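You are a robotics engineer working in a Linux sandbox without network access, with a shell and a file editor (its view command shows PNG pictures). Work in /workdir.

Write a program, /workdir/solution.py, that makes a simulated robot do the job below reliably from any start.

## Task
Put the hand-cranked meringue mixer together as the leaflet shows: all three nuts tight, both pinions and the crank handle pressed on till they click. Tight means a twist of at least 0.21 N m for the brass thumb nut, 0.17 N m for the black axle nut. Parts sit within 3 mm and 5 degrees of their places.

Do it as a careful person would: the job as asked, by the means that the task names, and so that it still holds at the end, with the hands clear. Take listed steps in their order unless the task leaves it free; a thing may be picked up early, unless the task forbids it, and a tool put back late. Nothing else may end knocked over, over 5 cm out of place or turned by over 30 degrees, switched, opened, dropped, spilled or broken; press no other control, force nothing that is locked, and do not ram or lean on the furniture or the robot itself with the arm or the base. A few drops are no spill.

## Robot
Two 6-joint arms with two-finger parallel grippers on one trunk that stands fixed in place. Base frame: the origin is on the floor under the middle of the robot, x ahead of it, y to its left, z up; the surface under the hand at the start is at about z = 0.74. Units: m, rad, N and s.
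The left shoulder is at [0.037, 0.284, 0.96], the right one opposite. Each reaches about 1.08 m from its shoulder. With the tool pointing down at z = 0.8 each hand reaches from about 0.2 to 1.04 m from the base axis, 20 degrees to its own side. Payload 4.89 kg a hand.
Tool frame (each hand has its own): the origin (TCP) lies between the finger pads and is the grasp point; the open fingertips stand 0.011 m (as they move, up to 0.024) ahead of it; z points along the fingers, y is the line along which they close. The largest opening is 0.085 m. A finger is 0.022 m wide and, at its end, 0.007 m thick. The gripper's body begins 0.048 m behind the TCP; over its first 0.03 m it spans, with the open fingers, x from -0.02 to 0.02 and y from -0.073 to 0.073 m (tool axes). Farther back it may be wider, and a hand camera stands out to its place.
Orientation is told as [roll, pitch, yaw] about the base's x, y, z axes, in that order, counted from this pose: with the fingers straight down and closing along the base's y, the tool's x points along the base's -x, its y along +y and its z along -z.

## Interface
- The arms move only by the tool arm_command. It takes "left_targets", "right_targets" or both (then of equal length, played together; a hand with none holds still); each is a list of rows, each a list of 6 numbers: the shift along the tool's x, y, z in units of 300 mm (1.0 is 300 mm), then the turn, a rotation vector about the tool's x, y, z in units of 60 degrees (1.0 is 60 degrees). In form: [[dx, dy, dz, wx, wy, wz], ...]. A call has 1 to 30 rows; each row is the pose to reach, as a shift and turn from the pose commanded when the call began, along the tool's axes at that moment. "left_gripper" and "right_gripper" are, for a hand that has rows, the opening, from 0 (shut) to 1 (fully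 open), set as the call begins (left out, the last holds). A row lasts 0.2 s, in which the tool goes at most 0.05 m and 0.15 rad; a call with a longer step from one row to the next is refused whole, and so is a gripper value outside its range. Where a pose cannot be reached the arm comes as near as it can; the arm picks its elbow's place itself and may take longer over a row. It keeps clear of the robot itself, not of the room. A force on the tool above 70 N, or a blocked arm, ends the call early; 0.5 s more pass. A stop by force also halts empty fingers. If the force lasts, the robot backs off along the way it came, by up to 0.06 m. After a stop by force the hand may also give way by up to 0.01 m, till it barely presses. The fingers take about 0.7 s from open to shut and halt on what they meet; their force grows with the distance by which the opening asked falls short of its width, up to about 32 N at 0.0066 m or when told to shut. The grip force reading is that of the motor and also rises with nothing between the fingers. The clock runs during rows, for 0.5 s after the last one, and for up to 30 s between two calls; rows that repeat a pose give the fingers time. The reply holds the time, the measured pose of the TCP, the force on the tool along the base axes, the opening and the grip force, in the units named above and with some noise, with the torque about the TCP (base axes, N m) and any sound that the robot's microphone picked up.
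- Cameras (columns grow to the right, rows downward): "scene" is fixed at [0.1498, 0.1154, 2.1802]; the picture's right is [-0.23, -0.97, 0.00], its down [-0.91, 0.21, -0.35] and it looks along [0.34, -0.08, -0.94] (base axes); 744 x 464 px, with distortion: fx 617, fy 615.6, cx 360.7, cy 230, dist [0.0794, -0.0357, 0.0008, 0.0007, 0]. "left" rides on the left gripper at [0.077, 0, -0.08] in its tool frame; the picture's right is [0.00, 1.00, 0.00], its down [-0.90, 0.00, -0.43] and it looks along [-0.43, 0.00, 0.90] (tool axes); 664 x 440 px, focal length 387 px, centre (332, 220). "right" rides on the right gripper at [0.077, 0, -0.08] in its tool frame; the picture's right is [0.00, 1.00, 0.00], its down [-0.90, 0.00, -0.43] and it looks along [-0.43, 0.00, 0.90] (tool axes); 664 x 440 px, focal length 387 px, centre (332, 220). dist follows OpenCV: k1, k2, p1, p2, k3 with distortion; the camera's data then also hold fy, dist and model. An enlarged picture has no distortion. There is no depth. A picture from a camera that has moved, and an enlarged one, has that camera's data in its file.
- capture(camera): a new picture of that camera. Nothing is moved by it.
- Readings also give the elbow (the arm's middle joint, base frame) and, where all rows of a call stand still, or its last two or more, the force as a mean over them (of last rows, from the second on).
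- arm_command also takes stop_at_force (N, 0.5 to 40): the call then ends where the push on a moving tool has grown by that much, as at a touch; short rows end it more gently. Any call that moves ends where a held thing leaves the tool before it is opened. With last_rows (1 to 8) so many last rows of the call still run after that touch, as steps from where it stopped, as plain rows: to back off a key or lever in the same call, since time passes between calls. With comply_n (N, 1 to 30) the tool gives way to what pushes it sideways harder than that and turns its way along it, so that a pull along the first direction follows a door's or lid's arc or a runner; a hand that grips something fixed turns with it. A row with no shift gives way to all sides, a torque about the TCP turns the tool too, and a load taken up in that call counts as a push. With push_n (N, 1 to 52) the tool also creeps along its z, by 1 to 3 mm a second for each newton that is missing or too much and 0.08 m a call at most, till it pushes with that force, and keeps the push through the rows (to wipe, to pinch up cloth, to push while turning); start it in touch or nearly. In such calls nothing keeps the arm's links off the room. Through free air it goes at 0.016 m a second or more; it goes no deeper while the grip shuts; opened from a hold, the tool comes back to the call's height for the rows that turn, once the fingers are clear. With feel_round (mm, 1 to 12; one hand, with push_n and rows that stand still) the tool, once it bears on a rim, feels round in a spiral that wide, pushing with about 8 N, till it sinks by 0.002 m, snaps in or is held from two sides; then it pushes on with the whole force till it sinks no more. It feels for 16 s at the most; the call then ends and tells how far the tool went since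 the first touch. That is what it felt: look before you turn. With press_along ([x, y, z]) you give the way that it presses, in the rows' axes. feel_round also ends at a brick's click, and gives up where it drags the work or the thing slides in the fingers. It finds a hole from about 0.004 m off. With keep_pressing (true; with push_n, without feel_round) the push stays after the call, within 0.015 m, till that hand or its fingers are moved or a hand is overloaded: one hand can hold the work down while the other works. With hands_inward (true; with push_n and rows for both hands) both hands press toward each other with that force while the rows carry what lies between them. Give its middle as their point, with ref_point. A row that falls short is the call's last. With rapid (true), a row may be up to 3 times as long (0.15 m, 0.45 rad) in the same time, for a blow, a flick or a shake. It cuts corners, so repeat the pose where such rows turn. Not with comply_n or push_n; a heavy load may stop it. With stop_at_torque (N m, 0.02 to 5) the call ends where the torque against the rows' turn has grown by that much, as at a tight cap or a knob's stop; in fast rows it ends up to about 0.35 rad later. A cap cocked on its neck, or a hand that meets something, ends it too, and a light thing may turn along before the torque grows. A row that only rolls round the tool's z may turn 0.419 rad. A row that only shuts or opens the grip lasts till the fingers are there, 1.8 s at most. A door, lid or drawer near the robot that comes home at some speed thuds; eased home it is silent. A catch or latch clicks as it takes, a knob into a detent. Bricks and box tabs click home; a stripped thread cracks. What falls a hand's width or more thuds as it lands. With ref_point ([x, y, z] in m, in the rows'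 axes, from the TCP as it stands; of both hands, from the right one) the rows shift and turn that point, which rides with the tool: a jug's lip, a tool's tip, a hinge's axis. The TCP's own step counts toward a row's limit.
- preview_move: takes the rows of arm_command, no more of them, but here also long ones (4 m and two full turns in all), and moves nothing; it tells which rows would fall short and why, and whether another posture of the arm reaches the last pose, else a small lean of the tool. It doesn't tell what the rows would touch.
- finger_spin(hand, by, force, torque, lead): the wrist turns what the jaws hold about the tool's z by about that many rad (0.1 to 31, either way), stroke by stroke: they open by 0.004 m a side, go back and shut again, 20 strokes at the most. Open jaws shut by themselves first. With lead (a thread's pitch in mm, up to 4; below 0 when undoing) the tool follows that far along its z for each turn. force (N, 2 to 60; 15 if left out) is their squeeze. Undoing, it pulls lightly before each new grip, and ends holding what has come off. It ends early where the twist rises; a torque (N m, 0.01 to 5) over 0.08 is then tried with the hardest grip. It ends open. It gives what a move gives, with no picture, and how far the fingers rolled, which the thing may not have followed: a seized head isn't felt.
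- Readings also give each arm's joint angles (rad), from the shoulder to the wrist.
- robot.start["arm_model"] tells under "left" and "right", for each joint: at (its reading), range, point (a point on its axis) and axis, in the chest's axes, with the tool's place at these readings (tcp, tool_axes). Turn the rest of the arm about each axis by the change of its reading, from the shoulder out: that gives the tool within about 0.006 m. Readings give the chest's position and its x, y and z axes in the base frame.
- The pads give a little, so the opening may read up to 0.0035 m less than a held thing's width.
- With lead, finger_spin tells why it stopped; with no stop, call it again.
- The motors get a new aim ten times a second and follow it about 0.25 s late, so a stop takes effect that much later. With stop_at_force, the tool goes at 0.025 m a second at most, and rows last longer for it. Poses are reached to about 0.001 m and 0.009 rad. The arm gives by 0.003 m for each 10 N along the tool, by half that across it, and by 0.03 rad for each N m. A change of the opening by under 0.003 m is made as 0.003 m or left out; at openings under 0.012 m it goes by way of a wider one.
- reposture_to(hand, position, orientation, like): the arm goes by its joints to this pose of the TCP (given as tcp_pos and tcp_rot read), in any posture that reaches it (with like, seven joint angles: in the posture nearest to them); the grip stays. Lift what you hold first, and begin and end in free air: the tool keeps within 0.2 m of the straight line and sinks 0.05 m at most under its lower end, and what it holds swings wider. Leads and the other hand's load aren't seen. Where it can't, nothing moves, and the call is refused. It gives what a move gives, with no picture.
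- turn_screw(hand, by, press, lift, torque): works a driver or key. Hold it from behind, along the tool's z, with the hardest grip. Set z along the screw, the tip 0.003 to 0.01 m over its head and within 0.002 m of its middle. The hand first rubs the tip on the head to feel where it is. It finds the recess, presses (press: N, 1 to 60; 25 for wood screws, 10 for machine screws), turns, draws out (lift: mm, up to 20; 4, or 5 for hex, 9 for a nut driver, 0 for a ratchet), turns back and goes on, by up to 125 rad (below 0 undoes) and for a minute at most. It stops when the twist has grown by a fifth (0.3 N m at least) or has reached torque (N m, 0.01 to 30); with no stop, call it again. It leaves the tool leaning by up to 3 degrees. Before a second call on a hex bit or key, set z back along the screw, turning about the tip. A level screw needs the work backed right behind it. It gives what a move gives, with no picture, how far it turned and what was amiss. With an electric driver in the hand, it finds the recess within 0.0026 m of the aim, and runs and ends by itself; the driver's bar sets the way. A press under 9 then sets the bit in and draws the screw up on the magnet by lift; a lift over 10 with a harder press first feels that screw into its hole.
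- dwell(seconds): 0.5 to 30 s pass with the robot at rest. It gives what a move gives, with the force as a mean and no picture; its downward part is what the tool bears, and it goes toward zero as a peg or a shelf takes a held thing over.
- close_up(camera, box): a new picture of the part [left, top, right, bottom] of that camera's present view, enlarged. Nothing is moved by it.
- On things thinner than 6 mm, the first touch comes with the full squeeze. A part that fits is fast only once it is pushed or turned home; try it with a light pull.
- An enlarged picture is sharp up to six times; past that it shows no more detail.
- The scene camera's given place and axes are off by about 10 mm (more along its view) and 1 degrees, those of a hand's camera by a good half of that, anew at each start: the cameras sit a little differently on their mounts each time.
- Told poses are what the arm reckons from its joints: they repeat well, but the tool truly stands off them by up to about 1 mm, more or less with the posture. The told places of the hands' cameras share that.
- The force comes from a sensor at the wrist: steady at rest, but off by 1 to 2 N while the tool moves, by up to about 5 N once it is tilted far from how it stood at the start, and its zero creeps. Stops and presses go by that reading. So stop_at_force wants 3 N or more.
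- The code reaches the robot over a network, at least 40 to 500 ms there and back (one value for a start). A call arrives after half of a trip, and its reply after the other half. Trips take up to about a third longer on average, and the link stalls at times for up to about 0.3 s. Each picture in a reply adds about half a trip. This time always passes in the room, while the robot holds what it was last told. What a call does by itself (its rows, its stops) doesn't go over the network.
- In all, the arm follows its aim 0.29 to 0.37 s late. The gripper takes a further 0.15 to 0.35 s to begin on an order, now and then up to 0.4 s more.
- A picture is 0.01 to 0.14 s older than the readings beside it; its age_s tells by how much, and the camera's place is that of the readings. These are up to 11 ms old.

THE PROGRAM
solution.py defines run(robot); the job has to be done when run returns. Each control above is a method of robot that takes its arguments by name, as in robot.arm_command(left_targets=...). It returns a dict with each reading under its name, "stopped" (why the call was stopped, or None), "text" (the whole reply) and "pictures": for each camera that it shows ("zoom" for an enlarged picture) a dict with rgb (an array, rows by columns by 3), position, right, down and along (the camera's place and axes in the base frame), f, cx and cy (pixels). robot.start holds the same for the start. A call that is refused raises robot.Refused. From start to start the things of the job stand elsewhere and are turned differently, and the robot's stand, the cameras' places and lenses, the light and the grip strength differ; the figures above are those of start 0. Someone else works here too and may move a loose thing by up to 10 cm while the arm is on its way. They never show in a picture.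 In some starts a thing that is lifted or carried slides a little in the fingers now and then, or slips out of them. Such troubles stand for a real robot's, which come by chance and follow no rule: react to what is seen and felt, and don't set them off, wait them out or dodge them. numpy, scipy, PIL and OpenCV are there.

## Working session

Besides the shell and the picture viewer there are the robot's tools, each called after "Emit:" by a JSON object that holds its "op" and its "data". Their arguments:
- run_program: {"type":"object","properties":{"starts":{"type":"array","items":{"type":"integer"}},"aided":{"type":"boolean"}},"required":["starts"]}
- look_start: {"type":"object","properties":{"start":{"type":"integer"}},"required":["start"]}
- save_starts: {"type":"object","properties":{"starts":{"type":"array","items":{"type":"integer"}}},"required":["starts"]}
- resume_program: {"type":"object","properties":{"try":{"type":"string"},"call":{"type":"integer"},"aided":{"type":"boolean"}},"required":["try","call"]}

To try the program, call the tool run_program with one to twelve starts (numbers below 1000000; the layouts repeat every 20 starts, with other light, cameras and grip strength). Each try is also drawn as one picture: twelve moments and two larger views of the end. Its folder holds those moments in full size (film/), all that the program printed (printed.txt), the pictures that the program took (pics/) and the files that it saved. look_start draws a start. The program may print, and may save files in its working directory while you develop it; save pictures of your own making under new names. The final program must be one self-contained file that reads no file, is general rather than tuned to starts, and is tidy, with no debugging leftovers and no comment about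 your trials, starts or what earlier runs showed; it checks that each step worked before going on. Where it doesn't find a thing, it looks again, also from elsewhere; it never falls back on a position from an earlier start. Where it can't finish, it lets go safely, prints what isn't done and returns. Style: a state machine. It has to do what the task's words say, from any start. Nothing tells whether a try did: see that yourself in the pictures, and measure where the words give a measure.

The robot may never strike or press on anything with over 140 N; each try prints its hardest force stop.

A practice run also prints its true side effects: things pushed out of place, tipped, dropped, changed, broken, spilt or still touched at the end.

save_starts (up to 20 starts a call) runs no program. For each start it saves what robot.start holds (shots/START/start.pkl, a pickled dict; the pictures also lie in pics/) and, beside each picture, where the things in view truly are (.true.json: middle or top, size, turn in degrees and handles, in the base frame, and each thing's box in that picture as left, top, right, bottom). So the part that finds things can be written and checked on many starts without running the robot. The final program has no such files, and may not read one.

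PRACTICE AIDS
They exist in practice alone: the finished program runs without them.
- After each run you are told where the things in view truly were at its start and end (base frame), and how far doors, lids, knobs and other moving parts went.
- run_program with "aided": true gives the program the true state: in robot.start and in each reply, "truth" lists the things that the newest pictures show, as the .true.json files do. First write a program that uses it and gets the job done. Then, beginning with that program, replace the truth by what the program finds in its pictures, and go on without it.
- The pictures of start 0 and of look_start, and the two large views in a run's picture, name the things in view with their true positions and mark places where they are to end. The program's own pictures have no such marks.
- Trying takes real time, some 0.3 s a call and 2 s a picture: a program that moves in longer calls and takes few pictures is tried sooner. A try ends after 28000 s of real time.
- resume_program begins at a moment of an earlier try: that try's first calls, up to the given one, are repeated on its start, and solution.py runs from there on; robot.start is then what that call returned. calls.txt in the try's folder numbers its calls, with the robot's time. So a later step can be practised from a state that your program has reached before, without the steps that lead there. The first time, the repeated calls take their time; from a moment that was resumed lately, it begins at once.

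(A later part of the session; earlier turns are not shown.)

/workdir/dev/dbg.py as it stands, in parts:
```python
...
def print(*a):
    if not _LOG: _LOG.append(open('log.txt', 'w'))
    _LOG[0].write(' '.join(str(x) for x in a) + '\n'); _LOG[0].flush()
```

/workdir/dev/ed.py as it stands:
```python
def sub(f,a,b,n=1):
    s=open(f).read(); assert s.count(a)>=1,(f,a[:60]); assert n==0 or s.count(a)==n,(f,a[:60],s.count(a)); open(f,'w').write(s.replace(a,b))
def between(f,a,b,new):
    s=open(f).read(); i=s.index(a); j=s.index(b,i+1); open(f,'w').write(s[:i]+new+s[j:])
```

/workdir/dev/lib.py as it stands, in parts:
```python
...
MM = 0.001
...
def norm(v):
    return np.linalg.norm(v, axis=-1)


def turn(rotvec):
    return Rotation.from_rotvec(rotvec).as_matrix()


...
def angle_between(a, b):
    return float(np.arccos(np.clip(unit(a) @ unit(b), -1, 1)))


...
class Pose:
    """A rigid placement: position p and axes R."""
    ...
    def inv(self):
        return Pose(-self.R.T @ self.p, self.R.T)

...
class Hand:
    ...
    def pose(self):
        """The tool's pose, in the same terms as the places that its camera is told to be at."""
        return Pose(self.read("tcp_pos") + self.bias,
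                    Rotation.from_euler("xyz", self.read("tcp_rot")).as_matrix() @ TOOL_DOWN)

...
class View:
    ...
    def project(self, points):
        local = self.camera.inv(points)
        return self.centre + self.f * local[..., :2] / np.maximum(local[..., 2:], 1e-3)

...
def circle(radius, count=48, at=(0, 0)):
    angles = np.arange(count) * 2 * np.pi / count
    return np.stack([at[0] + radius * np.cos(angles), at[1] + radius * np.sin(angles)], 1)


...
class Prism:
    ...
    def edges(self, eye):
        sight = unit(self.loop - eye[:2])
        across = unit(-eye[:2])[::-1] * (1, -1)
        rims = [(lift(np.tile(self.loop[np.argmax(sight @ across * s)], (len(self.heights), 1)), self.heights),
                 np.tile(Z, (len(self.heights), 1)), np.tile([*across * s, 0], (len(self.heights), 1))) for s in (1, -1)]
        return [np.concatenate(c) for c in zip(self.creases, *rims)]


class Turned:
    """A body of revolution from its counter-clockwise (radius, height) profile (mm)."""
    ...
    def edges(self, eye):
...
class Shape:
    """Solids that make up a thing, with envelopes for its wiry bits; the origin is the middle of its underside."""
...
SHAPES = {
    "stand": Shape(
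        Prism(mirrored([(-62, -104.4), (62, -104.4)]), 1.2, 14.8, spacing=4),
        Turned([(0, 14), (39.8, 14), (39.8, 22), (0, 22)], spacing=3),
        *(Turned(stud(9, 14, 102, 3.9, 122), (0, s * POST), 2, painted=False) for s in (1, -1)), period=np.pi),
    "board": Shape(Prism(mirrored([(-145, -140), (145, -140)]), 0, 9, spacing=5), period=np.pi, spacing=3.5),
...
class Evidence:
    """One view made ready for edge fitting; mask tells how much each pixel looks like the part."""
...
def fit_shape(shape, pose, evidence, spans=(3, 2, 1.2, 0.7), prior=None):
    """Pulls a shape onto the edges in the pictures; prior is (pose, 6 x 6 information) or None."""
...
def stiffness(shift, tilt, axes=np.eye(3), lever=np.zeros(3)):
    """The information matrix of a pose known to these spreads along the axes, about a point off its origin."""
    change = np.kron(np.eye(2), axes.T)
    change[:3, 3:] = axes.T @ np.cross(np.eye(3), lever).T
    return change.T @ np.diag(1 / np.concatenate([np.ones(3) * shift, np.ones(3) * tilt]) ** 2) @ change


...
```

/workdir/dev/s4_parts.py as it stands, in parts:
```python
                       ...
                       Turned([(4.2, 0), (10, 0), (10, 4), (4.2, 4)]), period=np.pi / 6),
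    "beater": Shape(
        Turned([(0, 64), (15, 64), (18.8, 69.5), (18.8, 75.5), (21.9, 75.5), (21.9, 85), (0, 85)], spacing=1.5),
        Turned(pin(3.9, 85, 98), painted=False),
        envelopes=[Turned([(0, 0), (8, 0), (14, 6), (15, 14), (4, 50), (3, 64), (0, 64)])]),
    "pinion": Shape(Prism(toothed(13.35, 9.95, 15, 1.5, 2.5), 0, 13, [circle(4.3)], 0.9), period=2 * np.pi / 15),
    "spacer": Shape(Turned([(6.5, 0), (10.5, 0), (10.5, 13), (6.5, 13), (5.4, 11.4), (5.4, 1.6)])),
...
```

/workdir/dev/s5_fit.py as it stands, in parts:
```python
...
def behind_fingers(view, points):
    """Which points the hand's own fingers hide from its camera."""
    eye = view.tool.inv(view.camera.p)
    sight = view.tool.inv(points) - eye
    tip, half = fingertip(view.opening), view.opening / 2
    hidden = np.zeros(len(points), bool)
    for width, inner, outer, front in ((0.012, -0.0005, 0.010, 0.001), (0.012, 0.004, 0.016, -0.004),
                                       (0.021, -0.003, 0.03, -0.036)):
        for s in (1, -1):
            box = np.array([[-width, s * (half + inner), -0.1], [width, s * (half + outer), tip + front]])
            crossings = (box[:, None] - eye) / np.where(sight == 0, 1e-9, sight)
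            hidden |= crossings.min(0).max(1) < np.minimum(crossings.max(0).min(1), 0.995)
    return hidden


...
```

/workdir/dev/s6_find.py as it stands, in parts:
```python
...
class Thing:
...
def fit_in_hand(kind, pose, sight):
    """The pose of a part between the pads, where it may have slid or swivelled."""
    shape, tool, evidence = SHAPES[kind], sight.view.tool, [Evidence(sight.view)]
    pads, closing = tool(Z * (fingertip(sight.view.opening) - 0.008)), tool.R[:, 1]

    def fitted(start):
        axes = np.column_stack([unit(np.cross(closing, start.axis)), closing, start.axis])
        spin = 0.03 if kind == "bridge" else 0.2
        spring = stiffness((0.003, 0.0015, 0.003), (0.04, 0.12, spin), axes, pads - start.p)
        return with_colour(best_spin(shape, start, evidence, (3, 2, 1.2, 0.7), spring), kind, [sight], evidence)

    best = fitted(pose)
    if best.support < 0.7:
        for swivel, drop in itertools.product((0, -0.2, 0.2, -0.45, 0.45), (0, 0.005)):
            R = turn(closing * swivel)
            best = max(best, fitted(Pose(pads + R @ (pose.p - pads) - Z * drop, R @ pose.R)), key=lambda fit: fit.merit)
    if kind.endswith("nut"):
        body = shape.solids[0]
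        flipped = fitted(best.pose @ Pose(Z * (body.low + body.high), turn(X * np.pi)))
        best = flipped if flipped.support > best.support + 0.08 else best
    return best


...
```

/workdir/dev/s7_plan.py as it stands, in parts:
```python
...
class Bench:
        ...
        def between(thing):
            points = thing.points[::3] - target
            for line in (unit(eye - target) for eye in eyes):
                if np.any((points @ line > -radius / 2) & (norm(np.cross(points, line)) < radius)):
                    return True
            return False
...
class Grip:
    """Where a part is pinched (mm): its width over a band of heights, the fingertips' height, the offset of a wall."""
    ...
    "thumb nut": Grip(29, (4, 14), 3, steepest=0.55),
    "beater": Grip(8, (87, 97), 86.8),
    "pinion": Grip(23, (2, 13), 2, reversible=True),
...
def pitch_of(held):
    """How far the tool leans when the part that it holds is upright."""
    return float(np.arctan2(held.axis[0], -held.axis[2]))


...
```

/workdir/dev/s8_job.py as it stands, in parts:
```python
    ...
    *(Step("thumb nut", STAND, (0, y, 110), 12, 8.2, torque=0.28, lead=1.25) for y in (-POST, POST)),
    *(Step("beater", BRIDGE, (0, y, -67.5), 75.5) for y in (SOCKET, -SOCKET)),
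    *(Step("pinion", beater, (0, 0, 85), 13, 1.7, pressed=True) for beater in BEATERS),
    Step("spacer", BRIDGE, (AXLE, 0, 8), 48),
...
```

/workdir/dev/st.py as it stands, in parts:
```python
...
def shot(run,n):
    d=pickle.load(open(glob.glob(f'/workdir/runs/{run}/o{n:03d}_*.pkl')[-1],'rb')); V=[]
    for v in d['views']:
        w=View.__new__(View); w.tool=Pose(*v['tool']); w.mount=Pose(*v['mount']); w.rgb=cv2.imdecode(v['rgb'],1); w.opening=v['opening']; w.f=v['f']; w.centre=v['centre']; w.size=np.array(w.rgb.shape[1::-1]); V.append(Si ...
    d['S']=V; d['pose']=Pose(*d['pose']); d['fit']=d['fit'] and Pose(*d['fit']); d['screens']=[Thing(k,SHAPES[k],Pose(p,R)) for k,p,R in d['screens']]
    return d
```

View /workdir/v/a.png

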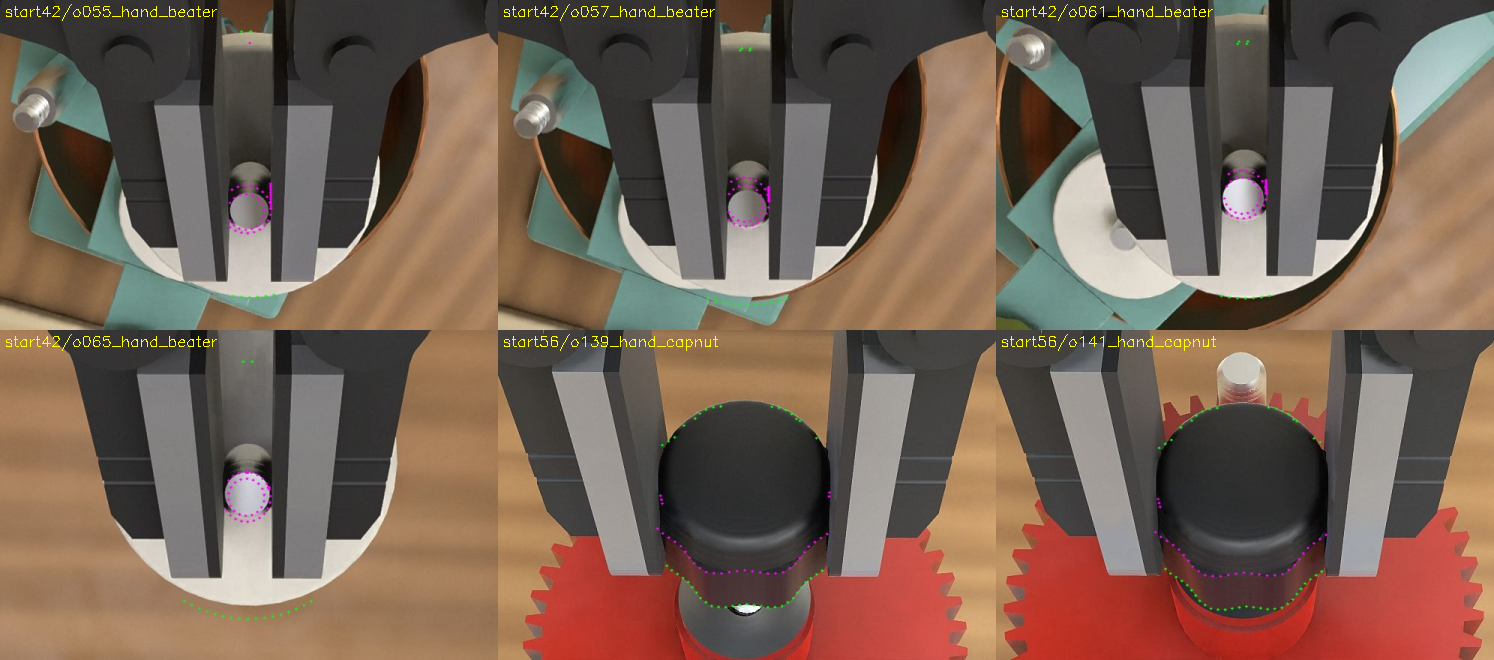

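```bash
cd /workdir; cat > dev/a.py <<'EOF'
import re,glob,numpy as np
for f in sorted(glob.glob('/workdir/runs/01[034]_*/log.txt')):
    if '013_start42' in f: continue
    for l in open(f):
        m=re.search(r'(o\d+_hand_\w+) s=(\S+) c=(\S+) n=(\d+) d=(\[.*?\]) r=(\[.*?\]).*pitch=(\S+)',l)
        if m:
            d,r=eval(m[5]),eval(m[6]); p=np.radians(float(m[7])); ax=np.array([np.sin(p),0,-np.cos(p)]); r=np.array(r); t=np.linalg.norm(r-ax*(r@ax))
            if np.linalg.norm(d)>2.0 or t>3.5 or float(m[2])<0.6: print(f.split('/')[3][:11],m[1],m[2],m[4],d,round(t,1),m[7])
EOF
python3 dev/a.py
```

```text
010_start28 o012_hand_bowl 0.77 115 [1.0, 0.8, 1.6] 1.9 0.7
010_start31 o011_hand_bowl 0.82 109 [0.1, 0.2, 4.4] 0.1 0.1
010_start39 o011_hand_bowl 0.74 126 [-0.8, 0.2, 5.2] 0.4 0.4
010_start39 o015_hand_bowl 0.71 120 [-2.0, -1.0, 3.8] 1.4 0.8
010_start39 o077_hand_pinion 0.91 197 [0.1, -0.0, -2.7] 0.4 8.6
010_start50 o045_hand_beater 0.59 137 [0.9, -1.2, 5.7] 1.5 0.9
013_start40 o011_hand_bowl 0.81 98 [-1.6, 1.5, 2.6] 1.2 0.4
013_start45 o011_hand_bowl 0.78 96 [-1.7, -0.9, 0.8] 1.2 1.3
013_start45 o012_hand_bowl 0.82 99 [-1.2, -1.4, 2.4] 1.1 0.4
013_start47 o046_hand_thumbnut 0.89 151 [-0.1, 0.4, -2.3] 2.6 2.5
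013_start47 o047_hand_thumbnut 0.89 151 [-0.1, 0.4, -2.3] 2.5 2.4
013_start47 o103_hand_washer 0.92 109 [-0.1, 0.4, -0.7] 3.8 3.4
013_start47 o104_hand_washer 0.95 109 [-0.2, 0.4, -0.7] 3.9 3.4
013_start55 o013_hand_bowl 0.82 97 [-0.2, -0.1, 4.4] 0.5 0.5
014_start41 o011_hand_bowl 0.71 123 [0.1, 0.2, 4.6] 0.1 -0.5
014_start41 o032_hand_thumbnut 0.75 178 [-1.1, -0.0, 0.7] 4.5 31.4
014_start41 o058_hand_beater 0.64 105 [0.7, -0.2, 1.1] 6.4 -6.0
014_start52 o011_hand_bowl 0.77 80 [-2.1, -0.1, 0.4] 2.2 2.1
014_start52 o053_hand_beater 0.66 96 [0.6, 0.5, 0.9] 7.1 -7.4
014_start54 o011_hand_bowl 0.75 131 [-1.1, -1.6, 2.4] 1.0 0.4
014_start56 o011_hand_bowl 0.74 121 [-0.5, 0.4, 5.4] 0.1 -0.0
014_start56 o018_hand_bowl 0.77 113 [-1.6, 0.3, 4.9] 0.4 0.4
014_start56 o060_hand_beater 0.60 44 [-3.3, -0.4, -9.4] 25.5 88.4
014_start56 o063_hand_beater 0.60 41 [0.9, -0.1, 4.0] 11.6 76.8
014_start56 o068_hand_beater 0.59 42 [-3.3, -0.4, -9.2] 26.0 89.3
014_start56 o071_hand_beater 0.69 57 [1.7, -0.3, 8.8] 24.8 64.5
014_start56 o141_hand_capnut 0.75 80 [1.6, -0.3, -1.9] 1.1 10.3
014_start57 o117_hand_handle 0.82 84 [0.7, -0.4, -2.1] 0.3 63.5
014_start62 o011_hand_bowl 0.77 90 [-0.3, 0.1, 4.0] 0.6 0.1
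014_start69 o011_hand_bowl 0.77 125 [-0.2, -0.1, 4.7] 0.3 -0.1
014_start69 o054_hand_beater 0.56 144 [-0.2, 0.6, 4.7] 9.3 -9.1
014_start69 o055_hand_beater 0.59 126 [-2.0, 0.2, -0.3] 9.1 -0.0
014_start69 o057_hand_beater 0.59 147 [2.2, -0.6, 5.6] 0.4 0.0
014_start69 o066_hand_beater 0.68 60 [-2.2, 0.9, 6.0] 8.7 54.0
014_start69 o069_hand_beater 0.54 60 [0.2, 0.0, -0.3] 0.3 54.3
014_start69 o075_hand_beater 0.64 76 [7.8, 0.0, 7.4] 26.5 36.5
014_start69 o076_hand_beater 0.77 39 [-6.6, 0.0, -6.9] 23.9 60.4
014_start69 o304_hand_capnut 0.74 113 [0.5, 0.3, 3.4] 7.6 -97.6
```

```bash
cd /workdir && cat > dev/a.py <<'EOF'
from st import *
ims=[]
for run,n in (('014_start41',58),('014_start52',53),('014_start69',57),('014_start56',60)):
    d=shot(run,n); v=d['S'][0].view
    im=np.clip(v.rgb*1.3,0,255).astype(np.uint8); im=cv2.resize(im,None,fx=2,fy=2,interpolation=cv2.INTER_CUBIC)
    e=Evidence(v).edges(SHAPES['beater'],d['pose'])
    for q in v.project(d['pose'](e[0])): cv2.circle(im,tuple(int(x) for x in np.round((q*2+.5)*16)),24,(0,255,0),-1,cv2.LINE_AA,4)
    ims.append(im[::-1,::-1,::-1][:,280:-280])
cv2.imwrite('/workdir/v/a.png',cv2.resize(np.vstack([np.hstack(ims[:2]),np.hstack(ims[2:])]),None,fx=.85,fy=.85,interpolation=cv2.INTER_AREA))
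EOF
cd dev && python3 a.py
```

```text
(no output)
```

View /workdir/v/a.png

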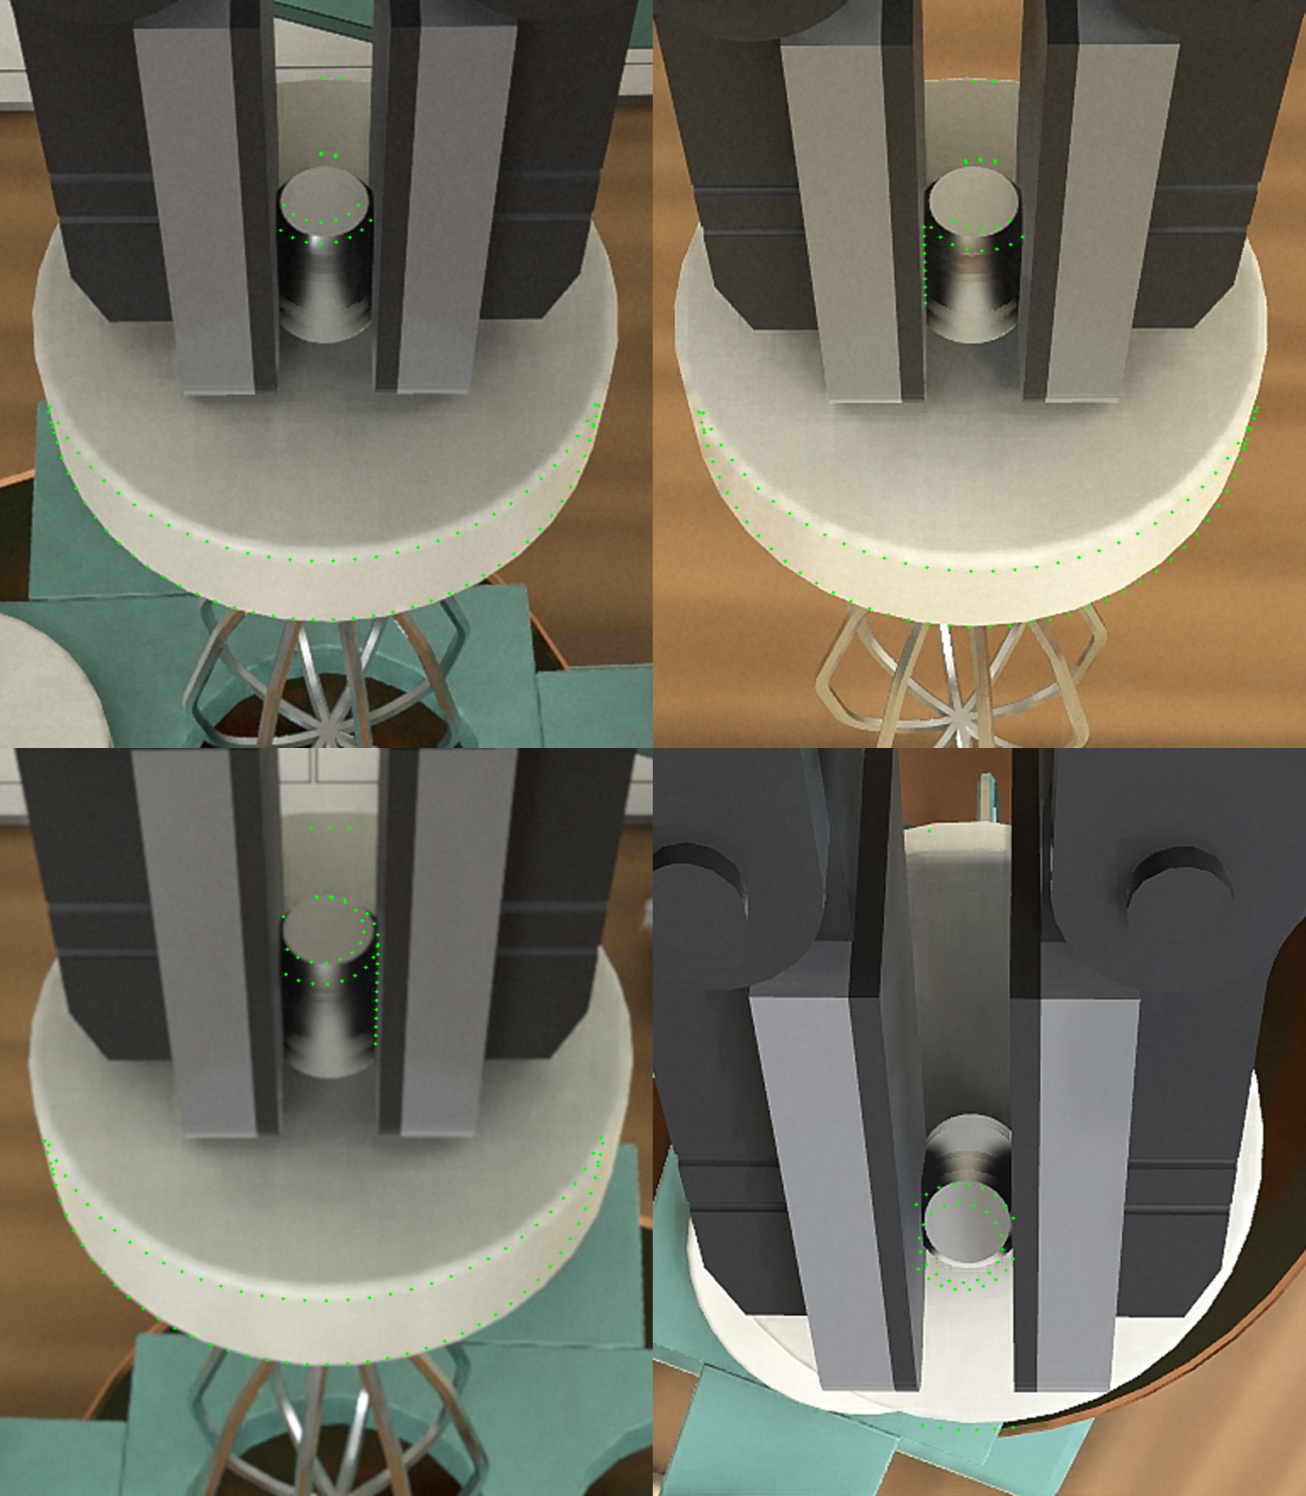

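```bash
cd /workdir/dev && cat > a.py <<'EOF'
from st import *
import lib, re
from multiprocessing import Pool
cv2.setNumThreads(1)
D=[]
for run in ('014_start41','014_start52','014_start56','014_start62','013_start49','014_start57'):
    fs=sorted(glob.glob(f'/workdir/runs/{run}/o*_beater.pkl'))
    for kind,cnt in (('find',2),('ref',2)):
        for f in [f for f in fs if kind in f][:cnt]:
            d=shot(run,int(f.split('/o')[-1][:3]))
            if d['fit']: D.append((d['fit'],[Evidence(s.view,None,d['screens']) for s in d['S']]))
def shape(p):
    R,ct,cb,zb,r,top,cs,rp,zc,rl=p
    return Shape(Turned([(0,64),(rl,64),(rp,zc),(rp,zb),(R-cb,zb),(R,zb+cb),(R,85-ct),(R-ct,85),(0,85)],spacing=1.5),Turned([(0,85.3),(r,85.3),(r,top-cs),(r-cs,top),(0,top)],painted=False))
def score(p):
    s=shape(p); F=[fit_shape(s,pose,ev,(1.2,0.7)) for pose,ev in D]
    return np.mean([f.support for f in F])
if __name__=='__main__':
    s=SHAPES['beater']; print(len(D),np.mean([fit_shape(s,pose,ev,(1.2,0.7)).support for pose,ev in D]))
    p=np.array([21.9,0.8,0.8,75.2,3.95,97.2,0.4,18.8,69.5,15.]); best=score(p); print(best)
    P=Pool(2); t0=time.time()
    for step in (0.4,0.2,0.1):
        for i in range(len(p)):
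            while time.time()-t0<520:
                c=[p+np.eye(len(p))[i]*step*s*(2 if i>7 else 1) for s in (1,-1)]; c=[np.maximum(q,0.05) for q in c]; r=P.map(score,c)
                if max(r)>best+3e-4: best=max(r); p=c[int(np.argmax(r))]
                else: break
        print(step,p.round(2),round(best,3))
EOF
timeout 570 python3 a.py
```

```text
24 0.7571446234696828
0.5917178200056831
0.4 [22.3   0.05  0.4  75.2   3.95 95.6   0.4  18.8  69.5  15.  ] 0.758
0.2 [21.9   0.05  0.05 75.2   3.95 95.6   0.4  18.8  69.5  15.  ] 0.845
0.1 [21.9   0.05  0.05 75.2   3.95 95.6   0.4  18.8  69.5  15.  ] 0.845
```

```bash
cd /workdir/dev && cat > a.py <<'EOF'
from st import *
import lib, re
from multiprocessing import Pool
cv2.setNumThreads(1)
D=[]
for run in ('014_start41','014_start52','014_start56','014_start62','013_start49','014_start57','014_start69'):
    fs=sorted(glob.glob(f'/workdir/runs/{run}/o*_beater.pkl'))
    for kind,cnt in (('find',2),('ref',2),('hand',1)):
        for f in [f for f in fs if kind in f][:cnt]:
            d=shot(run,int(f.split('/o')[-1][:3]))
            if d['fit']: D.append([d['pose' if kind=='hand' else 'fit'],[Evidence(s.view,None,d['screens']) for s in d['S']],kind])
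def shape(p):
    R,ct,cb,zb,r,top,cs,rp,zc,rl,zl=p
    return Shape(Turned([(0,zl),(rl,zl),(rp,zc),(rp,zb),(R-cb,zb),(R,zb+1.5*cb),(R,85-1.5*ct),(R-ct,85),(0,85)],spacing=1.5),Turned([(0,85.3),(r,85.3),(r,top-1.5*cs),(r-cs,top),(0,top)],painted=False))
def score(p,full=False):
    s=shape(p); F=[fit_shape(s,pose,ev,(1.2,0.7)) for pose,ev,_ in D]
    return F if full else np.mean([f.support for f in F])
if __name__=='__main__':
    p=np.array([21.9,0.3,0.3,75.2,3.95,95.6,0.3,18.8,69.5,15.,64]); s=shape(p)
    for d in D: d[0]=fit_shape(s,d[0],d[1],(3,2,1.2,0.7),(d[0],stiffness(0.002,0.03,lever=d[0].R@s.heart))).pose
    best=score(p); print(best)
    P=Pool(2); t0=time.time()
    for step in (0.3,0.2,0.1):
        for i in range(len(p)):
            while time.time()-t0<500:
                c=[p+np.eye(len(p))[i]*step*s*(2 if i>7 else 1) for s in (1,-1)]; c=[np.maximum(q,0.02) for q in c]; r=P.map(score,c)
                if max(r)>best+3e-4: best=max(r); p=c[int(np.argmax(r))]
                else: break
        print(step,p.round(2),round(best,3))
    F=score(p,True)
    for k in ('find','ref','hand'): print(k,[round(f.support,2) for f,d in zip(F,D) if d[2]==k])
EOF
timeout 570 python3 a.py
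```

```text
0.7579246502287742
0.3 [22.2   0.3   0.3  75.2   3.95 95.6   0.3  18.8  69.5  15.   64.  ] 0.799
0.2 [22.2   0.3   0.3  75.2   3.95 95.6   0.1  18.8  69.5  15.   64.4 ] 0.806
0.1 [22.2   0.2   0.3  75.2   3.95 95.4   0.1  18.9  69.5  15.   64.2 ] 0.814
find [0.82, 0.83, 0.77, 0.88, 0.81, 0.79, 0.8, 0.74, 0.76, 0.81, 0.86, 0.76, 0.8, 0.73]
ref [0.85, 0.87, 0.84, 0.89, 0.86, 0.9, 0.86, 0.87, 0.82, 0.86, 0.85, 0.86, 0.79, 0.76]
hand [0.82, 0.83, 0.8, 0.85, 0.79, 0.79, 0.56]
```

```bash
cd /workdir/dev && sed -i '/^def shape/,$d' a.py && cat >> a.py <<'EOF'
def shape(R,zb,r,top,cs,foot=85.3,rp=18.8,ct=0):
    return Shape(Turned([(0,64),(15,64),(rp,69.5),(rp,zb),(R,zb)]+([(R,85-1.5*ct),(R-ct,85)] if ct else [(R,85)])+[(0,85)],spacing=1.5),Turned([(0,foot),(r,foot)]+([(r,top-cs),(r-cs,top)] if cs else [(r,top)])+[(0,top)],painted=False))
def score(p):
    s=shape(*p); F=[fit_shape(s,pose,ev,(3,2,1.2,0.7),(pose,stiffness(0.002,0.03,lever=pose.R@s.heart))) for pose,ev,_ in D]
    return p,[round(np.mean([f.support for f,d in zip(F,D) if d[2]==k]),3) for k in ('find','ref','hand')]
if __name__=='__main__':
    C=[(21.9,75.2,3.95,95.6,.4),(22,75.2,3.95,95.6,.4),(22,75.2,3.8,95.6,0),(22,75.2,3.8,96,0),(22,75.2,3.8,95.2,0),(22,75.6,3.8,95.6,0),(22,74.9,3.8,95.6,0),(21.8,75.5,3.8,95.6,0),(22,75.2,3.8,95.6,0,85),(22,75.2,3.8,95.6,0,85.3,19),(22,75.4,3.8,95.6,0,85.3,18.8,.4),(22,75.4,3.95,96,.4,85.3,18.8,.4)]
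    for r in Pool(2).map(score,C): print(*r)
EOF
timeout 570 python3 a.py | sed 's/np.float64//g'
```

```text
(21.9, 75.2, 3.95, 95.6, 0.4) [(0.794), (0.839), (0.756)]
(22, 75.2, 3.95, 95.6, 0.4) [(0.787), (0.837), (0.765)]
(22, 75.2, 3.8, 95.6, 0) [(0.782), (0.815), (0.797)]
(22, 75.2, 3.8, 96, 0) [(0.77), (0.795), (0.766)]
(22, 75.2, 3.8, 95.2, 0) [(0.79), (0.829), (0.782)]
(22, 75.6, 3.8, 95.6, 0) [(0.78), (0.82), (0.819)]
(22, 74.9, 3.8, 95.6, 0) [(0.762), (0.808), (0.742)]
(21.8, 75.5, 3.8, 95.6, 0) [(0.739), (0.833), (0.81)]
(22, 75.2, 3.8, 95.6, 0, 85) [(0.793), (0.838), (0.795)]
(22, 75.2, 3.8, 95.6, 0, 85.3, 19) [(0.782), (0.815), (0.796)]
(22, 75.4, 3.8, 95.6, 0, 85.3, 18.8, 0.4) [(0.726), (0.761), (0.686)]
(22, 75.4, 3.95, 96, 0.4, 85.3, 18.8, 0.4) [(0.717), (0.757), (0.651)]
```

```bash
cd /workdir/dev && cat > a.py <<'EOF'
from ed import *
between('s4_parts.py','    "beater": Shape(','    "pinion"','''    "beater": Shape(
        Turned([(0, 66.5), (15, 66.5), (18.8, 72), (18.8, 78), (22, 78), (22, 87.5), (0, 87.5)], spacing=1.5),
        Turned([(0, 87.5), (3.85, 87.5), (3.85, 98), (0, 98)], painted=False),
        envelopes=[Turned([(0, 0), (8, 0), (14, 6), (15, 16), (4, 52), (3, 66.5), (0, 66.5)])]),
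''')
sub('s8_job.py','(0, y, -67.5), 75.5)','(0, y, -70), 78)')
sub('s8_job.py','(0, 0, 85), 13, 1.7','(0, 0, 87.5), 11, 1.7')
sub('s7_plan.py','Grip(8, (87, 97), 86.8)','Grip(8, (89.5, 98), 89.3)')
sub('s5_fit.py','''((0.012, -0.0005, 0.010, 0.001), (0.012, 0.004, 0.016, -0.004),
                                       (0.021, -0.003, 0.03, -0.036))''','''((0.012, -0.0005, 0.009, 0.001), (0.009, 0.004, 0.0145, -0.005),
                                       (0.021, -0.003, 0.03, -0.036))''')
between('s6_find.py','    best = fitted(pose)\n','    if kind.endswith("nut"):\n        body = shape.solids[0]\n        flipped = fitted','''    best = fitted(pose)
    if best.support < 0.7:
        turns = [turn(closing * swivel) for swivel in (0, -0.15, 0.15, -0.4, 0.4)]
        starts = [Pose(pads + R @ (pose.p - pads) - Z * drop, R @ pose.R) for R in turns for drop in (0, 0.003, 0.007)]
        slid = max(map(fitted, starts), key=lambda fit: fit.support - 0.3 * angle_between(fit.pose.axis, pose.axis))
        best = slid if slid.support > best.support + 0.1 + 0.3 * angle_between(slid.pose.axis, pose.axis) else best
''')
EOF
python3 a.py; ./build.sh; cat > x_hand.py <<'EOF'
from st import *
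from multiprocessing import Pool
import sys
cv2.setNumThreads(1)
def one(f):
    run=f.split('/')[3]; n=int(f.split('/o')[-1][:3]); d=shot(run,n); k=d['kind']; pose=d['pose']
    if k=='beater' and run<'015': pose=pose@Pose(-Z*2.5*MM)
    fit=fit_in_hand(k,pose,d['S'][0]); t=d['S'][0].view.tool.inv; h=SHAPES[k].heart
    return f'{run} {n}',k,fit.support,fit.count,((t@fit.pose)(h)-(t@pose)(h))*1000,np.degrees(angle_between(fit.pose.axis,pose.axis)),np.degrees(pitch_of(t@pose)),np.degrees(pitch_of(t@fit.pose))
if __name__=='__main__':
    fs=[f for f in sorted(glob.glob(f'/workdir/runs/{sys.argv[1]}/o*_hand_{sys.argv[2]}.pkl')) if not ('014_start69' in f and 150<int(f.split('/o')[-1][:3])<300)]
    R=Pool(2).map(one,fs)
    for k in sorted({r[1] for r in R}):
        Q=[r for r in R if r[1]==k]; print(k,len(Q),'s',np.percentile([r[2] for r in Q],[0,10,50]).round(2),'n',int(np.median([r[3] for r in Q])),'d',np.median([r[4] for r in Q],0).round(2),np.std([r[4] for r in Q],0).round(2))
    for r in R:
        if r[2]<0.65 or norm(r[4])>2 or r[5]>3: print('  ',r[0],r[1],round(r[2],2),r[3],r[4].round(1),round(r[5],1),round(r[6]),round(r[7]))
EOF
timeout 570 python3 x_hand.py '01[34]_*' '*'
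```

```text
beater 82 s [0.53 0.65 0.82] n 116 d [-0.01 -0.    0.09] [1.05 0.29 0.78]
bowl 30 s [0.68 0.75 0.8 ] n 98 d [-0.56 -0.25  0.68] [0.65 0.71 1.31]
bridge 29 s [0.86 0.87 0.89] n 298 d [ 0.12 -0.09  0.14] [0.19 0.14 0.41]
cap nut 44 s [0.71 0.75 0.81] n 83 d [ 0.34  0.06 -0.39] [0.44 0.24 0.55]
gear 22 s [0.61 0.63 0.84] n 304 d [ 0.15 -0.01 -0.13] [0.36 0.2  0.48]
handle 29 s [0.79 0.82 0.9 ] n 84 d [ 0.65  0.03 -0.88] [0.36 0.33 0.65]
pinion 53 s [0.86 0.92 0.95] n 199 d [ 0.06  0.05 -0.09] [0.26 0.2  0.51]
ring 28 s [0.77 0.78 0.83] n 189 d [-0.23 -0.08  0.21] [0.56 0.21 0.25]
spacer 24 s [0.88 0.89 0.91] n 126 d [ 0.03  0.04 -0.18] [0.28 0.25 0.27]
thumb nut 61 s [0.72 0.85 0.92] n 143 d [-0.02  0.08 -0.43] [0.32 0.21 0.57]
washer 22 s [0.87 0.89 0.94] n 113 d [ 0.02  0.05 -0.23] [0.18 0.2  0.43]
   013_start40 11 bowl 0.81 98 [-1.6  1.5  2.6] 1.1 0 0
   013_start42 59 beater 0.63 47 [ 0.1 -0.   0.1] 0.3 53 53
   013_start42 63 beater 0.62 43 [0.3 0.4 0.6] 0.2 52 52
   013_start42 65 beater 0.56 64 [-0.2 -0.   0.1] 0.2 41 42
   013_start45 11 bowl 0.78 96 [-1.7 -0.9  0.8] 1.2 0 1
   013_start45 12 bowl 0.82 99 [-1.2 -1.4  2.4] 1.1 0 0
   013_start45 88 gear 0.64 305 [-0.  -0.1 -1. ] 0.4 0 0
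   013_start45 89 gear 0.65 303 [ 0.2 -0.1 -1.1] 0.4 0 0
   013_start47 46 thumb nut 0.89 151 [-0.1  0.4 -2.3] 2.6 0 3
   013_start47 47 thumb nut 0.89 151 [-0.1  0.4 -2.3] 2.5 0 2
   013_start47 96 gear 0.63 286 [-0.1  0.4  0. ] 0.3 0 0
   013_start47 97 gear 0.65 287 [-0.2  0.4  0.2] 0.2 0 0
   013_start47 103 washer 0.92 109 [-0.1  0.4 -0.7] 3.8 0 3
   013_start47 104 washer 0.95 109 [-0.2  0.4 -0.7] 3.9 0 3
   013_start49 85 beater 0.65 36 [ 0.4 -0.2  0.3] 1.2 54 53
   013_start55 13 bowl 0.82 98 [-0.2  0.4  4. ] 0.6 0 1
   013_start55 94 gear 0.63 285 [0.2 0.4 0.4] 0.3 0 0
   014_start41 11 bowl 0.73 123 [ 0.1 -0.1  4.2] 0.4 0 0
   014_start41 32 thumb nut 0.75 178 [-1.1 -0.   0.7] 4.5 27 31
   014_start41 95 gear 0.61 377 [ 1.   0.  -0.4] 1.1 0 -1
   014_start41 96 gear 0.62 375 [ 1.3  0.1 -0.8] 1.1 0 -1
   014_start52 11 bowl 0.77 80 [-2.1 -0.1  0.4] 2.2 0 2
   014_start52 54 beater 0.89 114 [-0.5 -0.1 -1.5] 6.4 -7 -1
   014_start54 11 bowl 0.75 131 [-1.1 -1.6  2.4] 1.0 0 0
   014_start56 11 bowl 0.68 105 [-2.  -0.2  2.6] 2.6 0 2
   014_start56 18 bowl 0.82 107 [-1.1 -1.3  3.4] 0.3 0 0
   014_start56 60 beater 0.77 24 [-2.2  0.1  1.8] 1.9 63 61
   014_start56 71 beater 0.61 25 [ 1.1 -0.   1.1] 0.5 89 89
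   014_start56 141 cap nut 0.75 80 [ 1.6 -0.3 -1.9] 1.1 9 10
   014_start57 117 handle 0.82 84 [ 0.7 -0.4 -2.1] 0.4 63 64
   014_start62 11 bowl 0.8 91 [-0.1 -0.8  3.2] 0.1 0 0
   014_start69 11 bowl 0.83 123 [-0.2  1.   3.6] 0.8 0 0
   014_start69 54 beater 0.59 131 [0.2 0.2 0.6] 2.4 0 -2
   014_start69 55 beater 0.58 139 [-0.  -0.3 -1.7] 2.7 -9 -7
   014_start69 57 beater 0.78 132 [ 2.  -0.6 -3.4] 1.1 0 -1
   014_start69 59 beater 0.59 136 [-0.4 -0.   0.2] 0.7 0 1
   014_start69 69 beater 0.53 48 [ 0.2 -0.  -0.1] 0.4 54 54
   014_start69 76 beater 0.78 26 [-8.7  0.1 -3.9] 23.0 36 59
   014_start69 304 cap nut 0.75 114 [1.8 0.3 1.4] 6.2 -90 -96
```

```bash
cd /workdir/dev && cat > a.py <<'EOF'
from st import *
ims=[]
for run,n in (('014_start69',54),('014_start69',69),('014_start56',59),('014_start56',60)):
    d=shot(run,n); v=d['S'][0].view
    im=np.clip(v.rgb*1.3,0,255).astype(np.uint8); im=cv2.resize(im,None,fx=2,fy=2,interpolation=cv2.INTER_CUBIC)
    p=d['pose']@Pose(-Z*2.5*MM); fit=fit_in_hand('beater',p,d['S'][0]); print(fit.support,fit.count,v.opening)
    for pose,c in ((p,(255,0,0)),(fit.pose,(0,255,0))):
        e=Evidence(v).edges(SHAPES['beater'],pose)
        for q in v.project(pose(e[0])): cv2.circle(im,tuple(int(x) for x in np.round((q*2+.5)*16)),28,c,-1,cv2.LINE_AA,4)
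    ims.append(im[::-1,::-1,::-1][:,280:-280])
cv2.imwrite('/workdir/v/a.png',cv2.resize(np.vstack([np.hstack(ims[:2]),np.hstack(ims[2:])]),None,fx=.75,fy=.75,interpolation=cv2.INTER_AREA))
EOF
python3 a.py; grep -A22 "FIND beater (6)" ../runs/014_start56/log.txt | cut -c1-180 | head -36
```

```text
0.5865056652268924 131 0.0081
0.5282968334571593 48 0.0081
0.7262019543003312 34 0.0081
0.769774378406857 24 0.0081
[833s #232] FIND beater (6) right
    o056_find_beater s=0.66 c=0.67 n=475 at=[779.7, -42.3, 759.6] tilt=85 d=[0.3, 0.0, -0.7]
    grasp right pitch=63 lean=22 yaw=-78 h=[98.0, 5.2] o=0.022 cpu=4
[843s #237] PICK beater (6) right
    o058_ref_beater s=0.69 c=0.24 n=159 d=[-0.7, -0.4, 0.5] r=[0.4, 0.1, 0.1]
    #242 arm_command {'stop_at_force': 5} p=[767.2, 11.3, 781.3] F=[-0.4, 0.2, 1.0] o=0.022  
    o059_hand_beater s=0.73 c=0.02 n=42 d=[-0.6, -0.4, -0.7] r=[0.2, 1.8, -0.1] heart=[-19.6, -0.2, 28.0] pitch=61.2 o=0.0081
[864s #245] CARRY beater (6) right
    o060_hand_beater s=0.60 c=0.65 n=44 d=[-3.3, -0.4, -9.4] r=[0.4, -25.5, -0.1] heart=[-22.3, -0.2, 19.3] pitch=88.4 o=0.0081
    o061_ref_bridge s=0.00 c=0.00 n=1 d=[0.0, 0.0, 0.0] r=[0.0, 0.0, 0.0]
    o062_ref_bridge s=0.94 c=0.48 n=63 d=[-0.5, 1.8, 0.0] r=[0.0, 0.0, -0.0]
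[873s #250] SET_DOWN beater (6) right
    o063_hand_beater s=0.60 c=0.48 n=41 d=[0.9, -0.1, 4.0] r=[0.1, 11.6, -0.0] heart=[-21.5, -0.2, 23.2] pitch=76.8 o=0.0081
    #255 arm_command {'stop_at_force': 4} p=[432.5, -219.4, 783.1] F=[-0.5, -0.3, 0.4] o=0.0081 stopped in row 5 (right hand): the force on the tool changed by as muc  load=[-71.2,
[892s #257] FIND beater (6) right
    o064_find_beater s=0.59 c=0.86 n=491 at=[485.2, -221.4, 759.2] tilt=85 d=[-0.2, -1.9, -3.7]
    grasp right pitch=63 lean=26 yaw=2 h=[98.0, 5.2] o=0.022 cpu=6
[903s #262] PICK beater (6) right
    o066_ref_beater s=0.68 c=0.91 n=159 d=[0.2, -0.1, 0.0] r=[-0.0, 0.4, 0.0]
    #268 arm_command {'stop_at_force': 5} p=[429.7, -217.4, 781.3] F=[-1.1, -0.8, 0.2] o=0.0215  
    o067_hand_beater s=0.72 c=0.42 n=43 d=[-0.5, -0.4, -0.3] r=[0.0, 1.9, -0.0] heart=[-19.9, -0.3, 29.1] pitch=61.4 o=0.0081
[927s #271] CARRY beater (6) right
    o068_hand_beater s=0.59 c=0.35 n=42 d=[-3.3, -0.4, -9.2] r=[0.6, -26.0, -0.1] heart=[-22.7, -0.2, 20.2] pitch=89.3 o=0.0081
    o069_ref_bridge s=0.00 c=0.50 n=1 d=[0.0, 0.0, 0.0] r=[0.0, 0.0, 0.0]
    o070_ref_bridge s=0.90 c=0.49 n=70 d=[0.1, 0.9, 0.0] r=[0.0, -0.0, -0.0]
[937s #276] SET_DOWN beater (6) right
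    o071_hand_beater s=0.69 c=0.32 n=57 d=[1.7, -0.3, 8.8] r=[0.5, 24.8, 0.2] heart=[-21.0, -0.5, 29.0] pitch=64.5 o=0.0081
    #281 arm_command {'stop_at_force': 4} p=[426.8, -218.9, 779.0] F=[-0.9, 0.0, 0.7] o=0.0081 stopped in row 7 (right hand): the force on the tool changed by as muc  load=[-71.8, 
[958s #283] FIND beater (6) right
    o072_find_beater s=0.67 c=0.84 n=490 at=[485.1, -224.9, 759.5] tilt=84 d=[0.1, -5.9, 0.7]
    grasp right pitch=63 lean=25 yaw=3 h=[98.0, 5.2] o=0.022 cpu=7
[967s #288] PICK beater (6) right
    o074_ref_beater s=0.69 c=0.90 n=166 d=[0.3, -0.1, -0.7] r=[-0.0, -0.2, -0.2]
    #294 arm_command {'stop_at_force': 5} p=[429.9, -221.2, 781.6] F=[-0.7, 0.8, 1.0] o=0.0215  
    o075_hand_beater s=0.74 c=0.38 n=55 d=[-0.1, -0.9, 0.6] r=[0.3, 1.0, 0.2] heart=[-20.0, -0.6, 29.0] pitch=62.1 o=0.0081
[992s #297] CARRY beater (6) right
```

View /workdir/v/a.png

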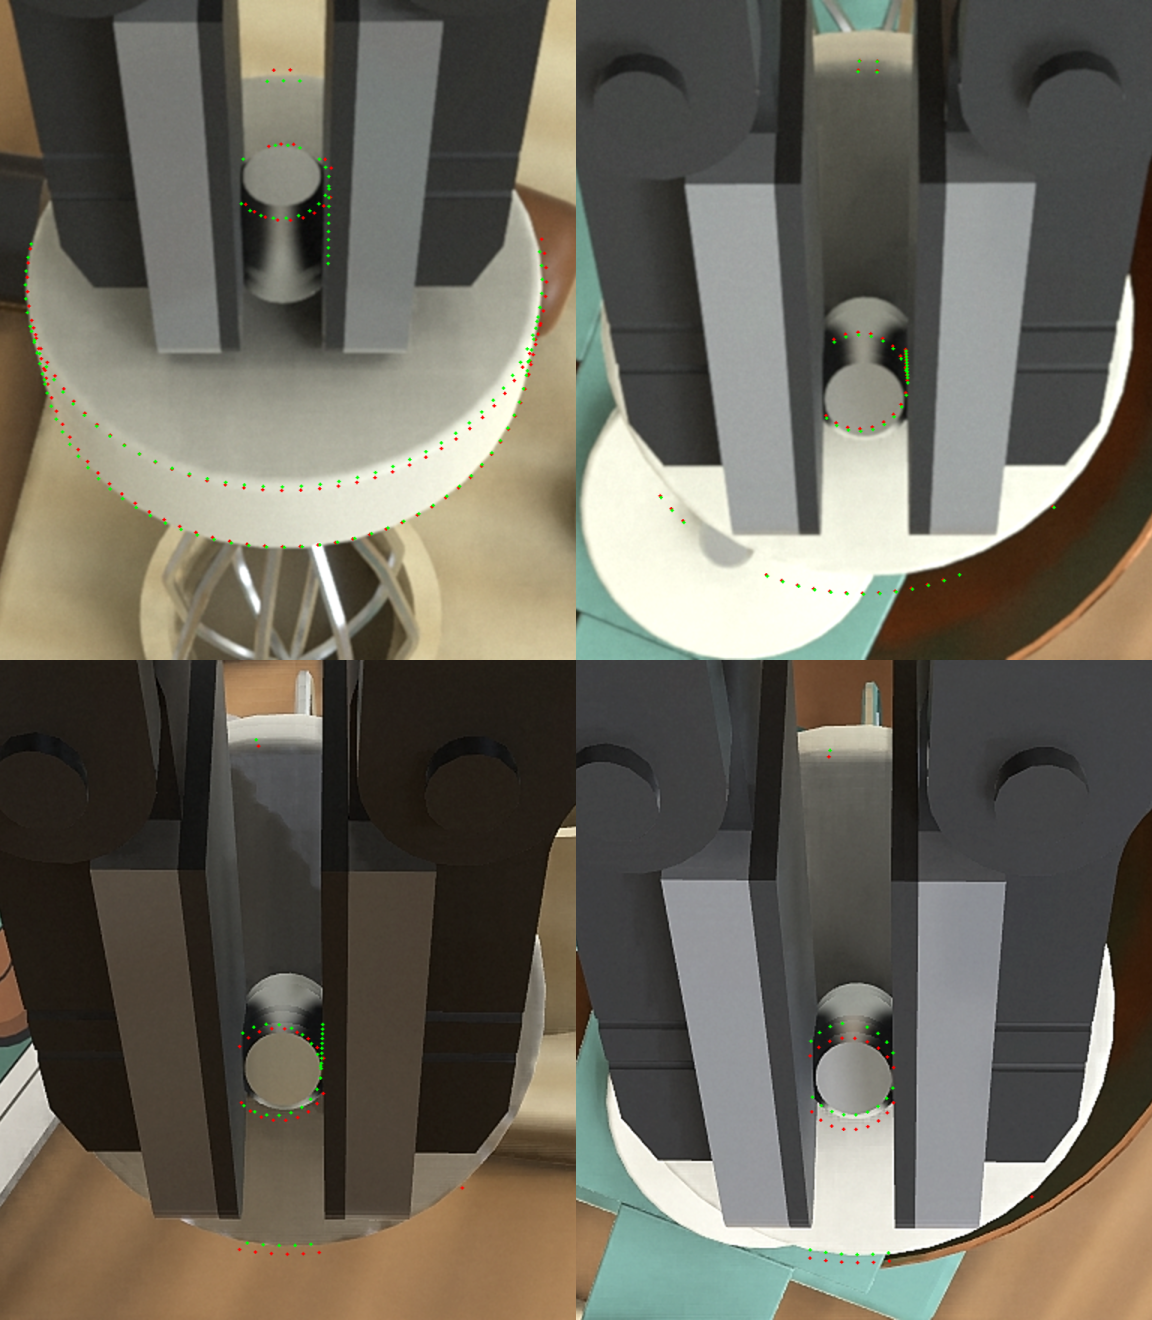

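```bash
cd /workdir/dev && cat > a.py <<'EOF'
from st import *
import lib, re
from multiprocessing import Pool
cv2.setNumThreads(1)
D=[]
for run in sorted(glob.glob('/workdir/runs/01[34]_*')):
    held=None; r=run.split('/')[-1]
    for l in open(run+'/log.txt'):
        if 'PICK' in l: held=None
        m=re.search(r'o(\d+)_hand_beater',l)
        if m and not (r=='014_start69' and 54<=int(m[1])<=61):
            d=shot(r,int(m[1])); t=d['S'][0].view.tool
            if held is None: held=t.inv@d['pose']@Pose(-Z*2.5*MM)
            D.append((t@held,d['S'][0],pitch_of(held)>0.5,r,int(m[1])))
def shape(rt,top,foot,r=3.95,zb=78,R=22):
    return Shape(Turned([(0,66.5),(15,66.5),(18.8,72),(18.8,zb),(R,zb),(R,87.5),(0,87.5)],spacing=1.5),Turned([(0,foot),(r,foot),(r,top-1.6*(r-rt)),(rt,top),(0,top)],painted=False))
def score(p):
    lib.SHAPES['beater']=shape(*p); o=[]
    for lean in (False,True):
        Q=[d for d in D if d[2]==lean]; F=[fit_in_hand('beater',d[0],d[1]) for d in Q]
        sw=[np.degrees(pitch_of(d[1].view.tool.inv@f.pose)-pitch_of(d[1].view.tool.inv@d[0])) for f,d in zip(F,Q)]
        o.append(f'n={len(Q)} s {np.percentile([f.support for f in F],[0,10,50]).round(2)} swivel {np.mean(sw):.1f}+-{np.std(sw):.1f} max {np.abs(sw).max():.1f}')
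    return p,o
if __name__=='__main__':
    C=[(3.45,98.2,87.5),(3.45,98.2,87.8),(3.45,98.6,87.8),(3.3,98.6,87.8),(3.6,98.2,87.8),(3.45,97.8,87.8),(3.45,99,87.8),(3.45,98.6,87.5)]
    for r in Pool(2).map(score,C): print(*r)
EOF
timeout 570 python3 a.py
```

```text
(3.45, 98.2, 87.5) ['n=45 s [0.71 0.78 0.84] swivel -1.0+-0.9 max 4.2', 'n=33 s [0.6  0.7  0.75] swivel 0.0+-1.9 max 6.6']
(3.45, 98.2, 87.8) ['n=45 s [0.69 0.79 0.84] swivel -0.9+-0.6 max 3.3', 'n=33 s [0.6  0.65 0.76] swivel 0.1+-1.7 max 6.1']
(3.45, 98.6, 87.8) ['n=45 s [0.7  0.79 0.85] swivel -0.8+-0.6 max 2.8', 'n=33 s [0.64 0.7  0.74] swivel -0.1+-1.8 max 6.7']
(3.3, 98.6, 87.8) ['n=45 s [0.74 0.81 0.84] swivel -0.8+-0.5 max 2.1', 'n=33 s [0.56 0.73 0.75] swivel 0.2+-2.1 max 6.6']
(3.6, 98.2, 87.8) ['n=45 s [0.8  0.82 0.86] swivel -0.7+-0.5 max 1.4', 'n=33 s [0.61 0.64 0.74] swivel 0.2+-1.0 max 2.4']
(3.45, 97.8, 87.8) ['n=45 s [0.71 0.8  0.84] swivel -0.7+-0.5 max 2.3', 'n=33 s [0.57 0.69 0.75] swivel 0.3+-1.5 max 5.9']
(3.45, 99, 87.8) ['n=45 s [0.76 0.8  0.83] swivel -0.8+-0.5 max 1.6', 'n=33 s [0.63 0.67 0.73] swivel -0.4+-1.8 max 6.9']
(3.45, 98.6, 87.5) ['n=45 s [0.68 0.77 0.84] swivel -1.0+-0.6 max 3.0', 'n=33 s [0.65 0.67 0.73] swivel 0.1+-1.5 max 6.6']
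```

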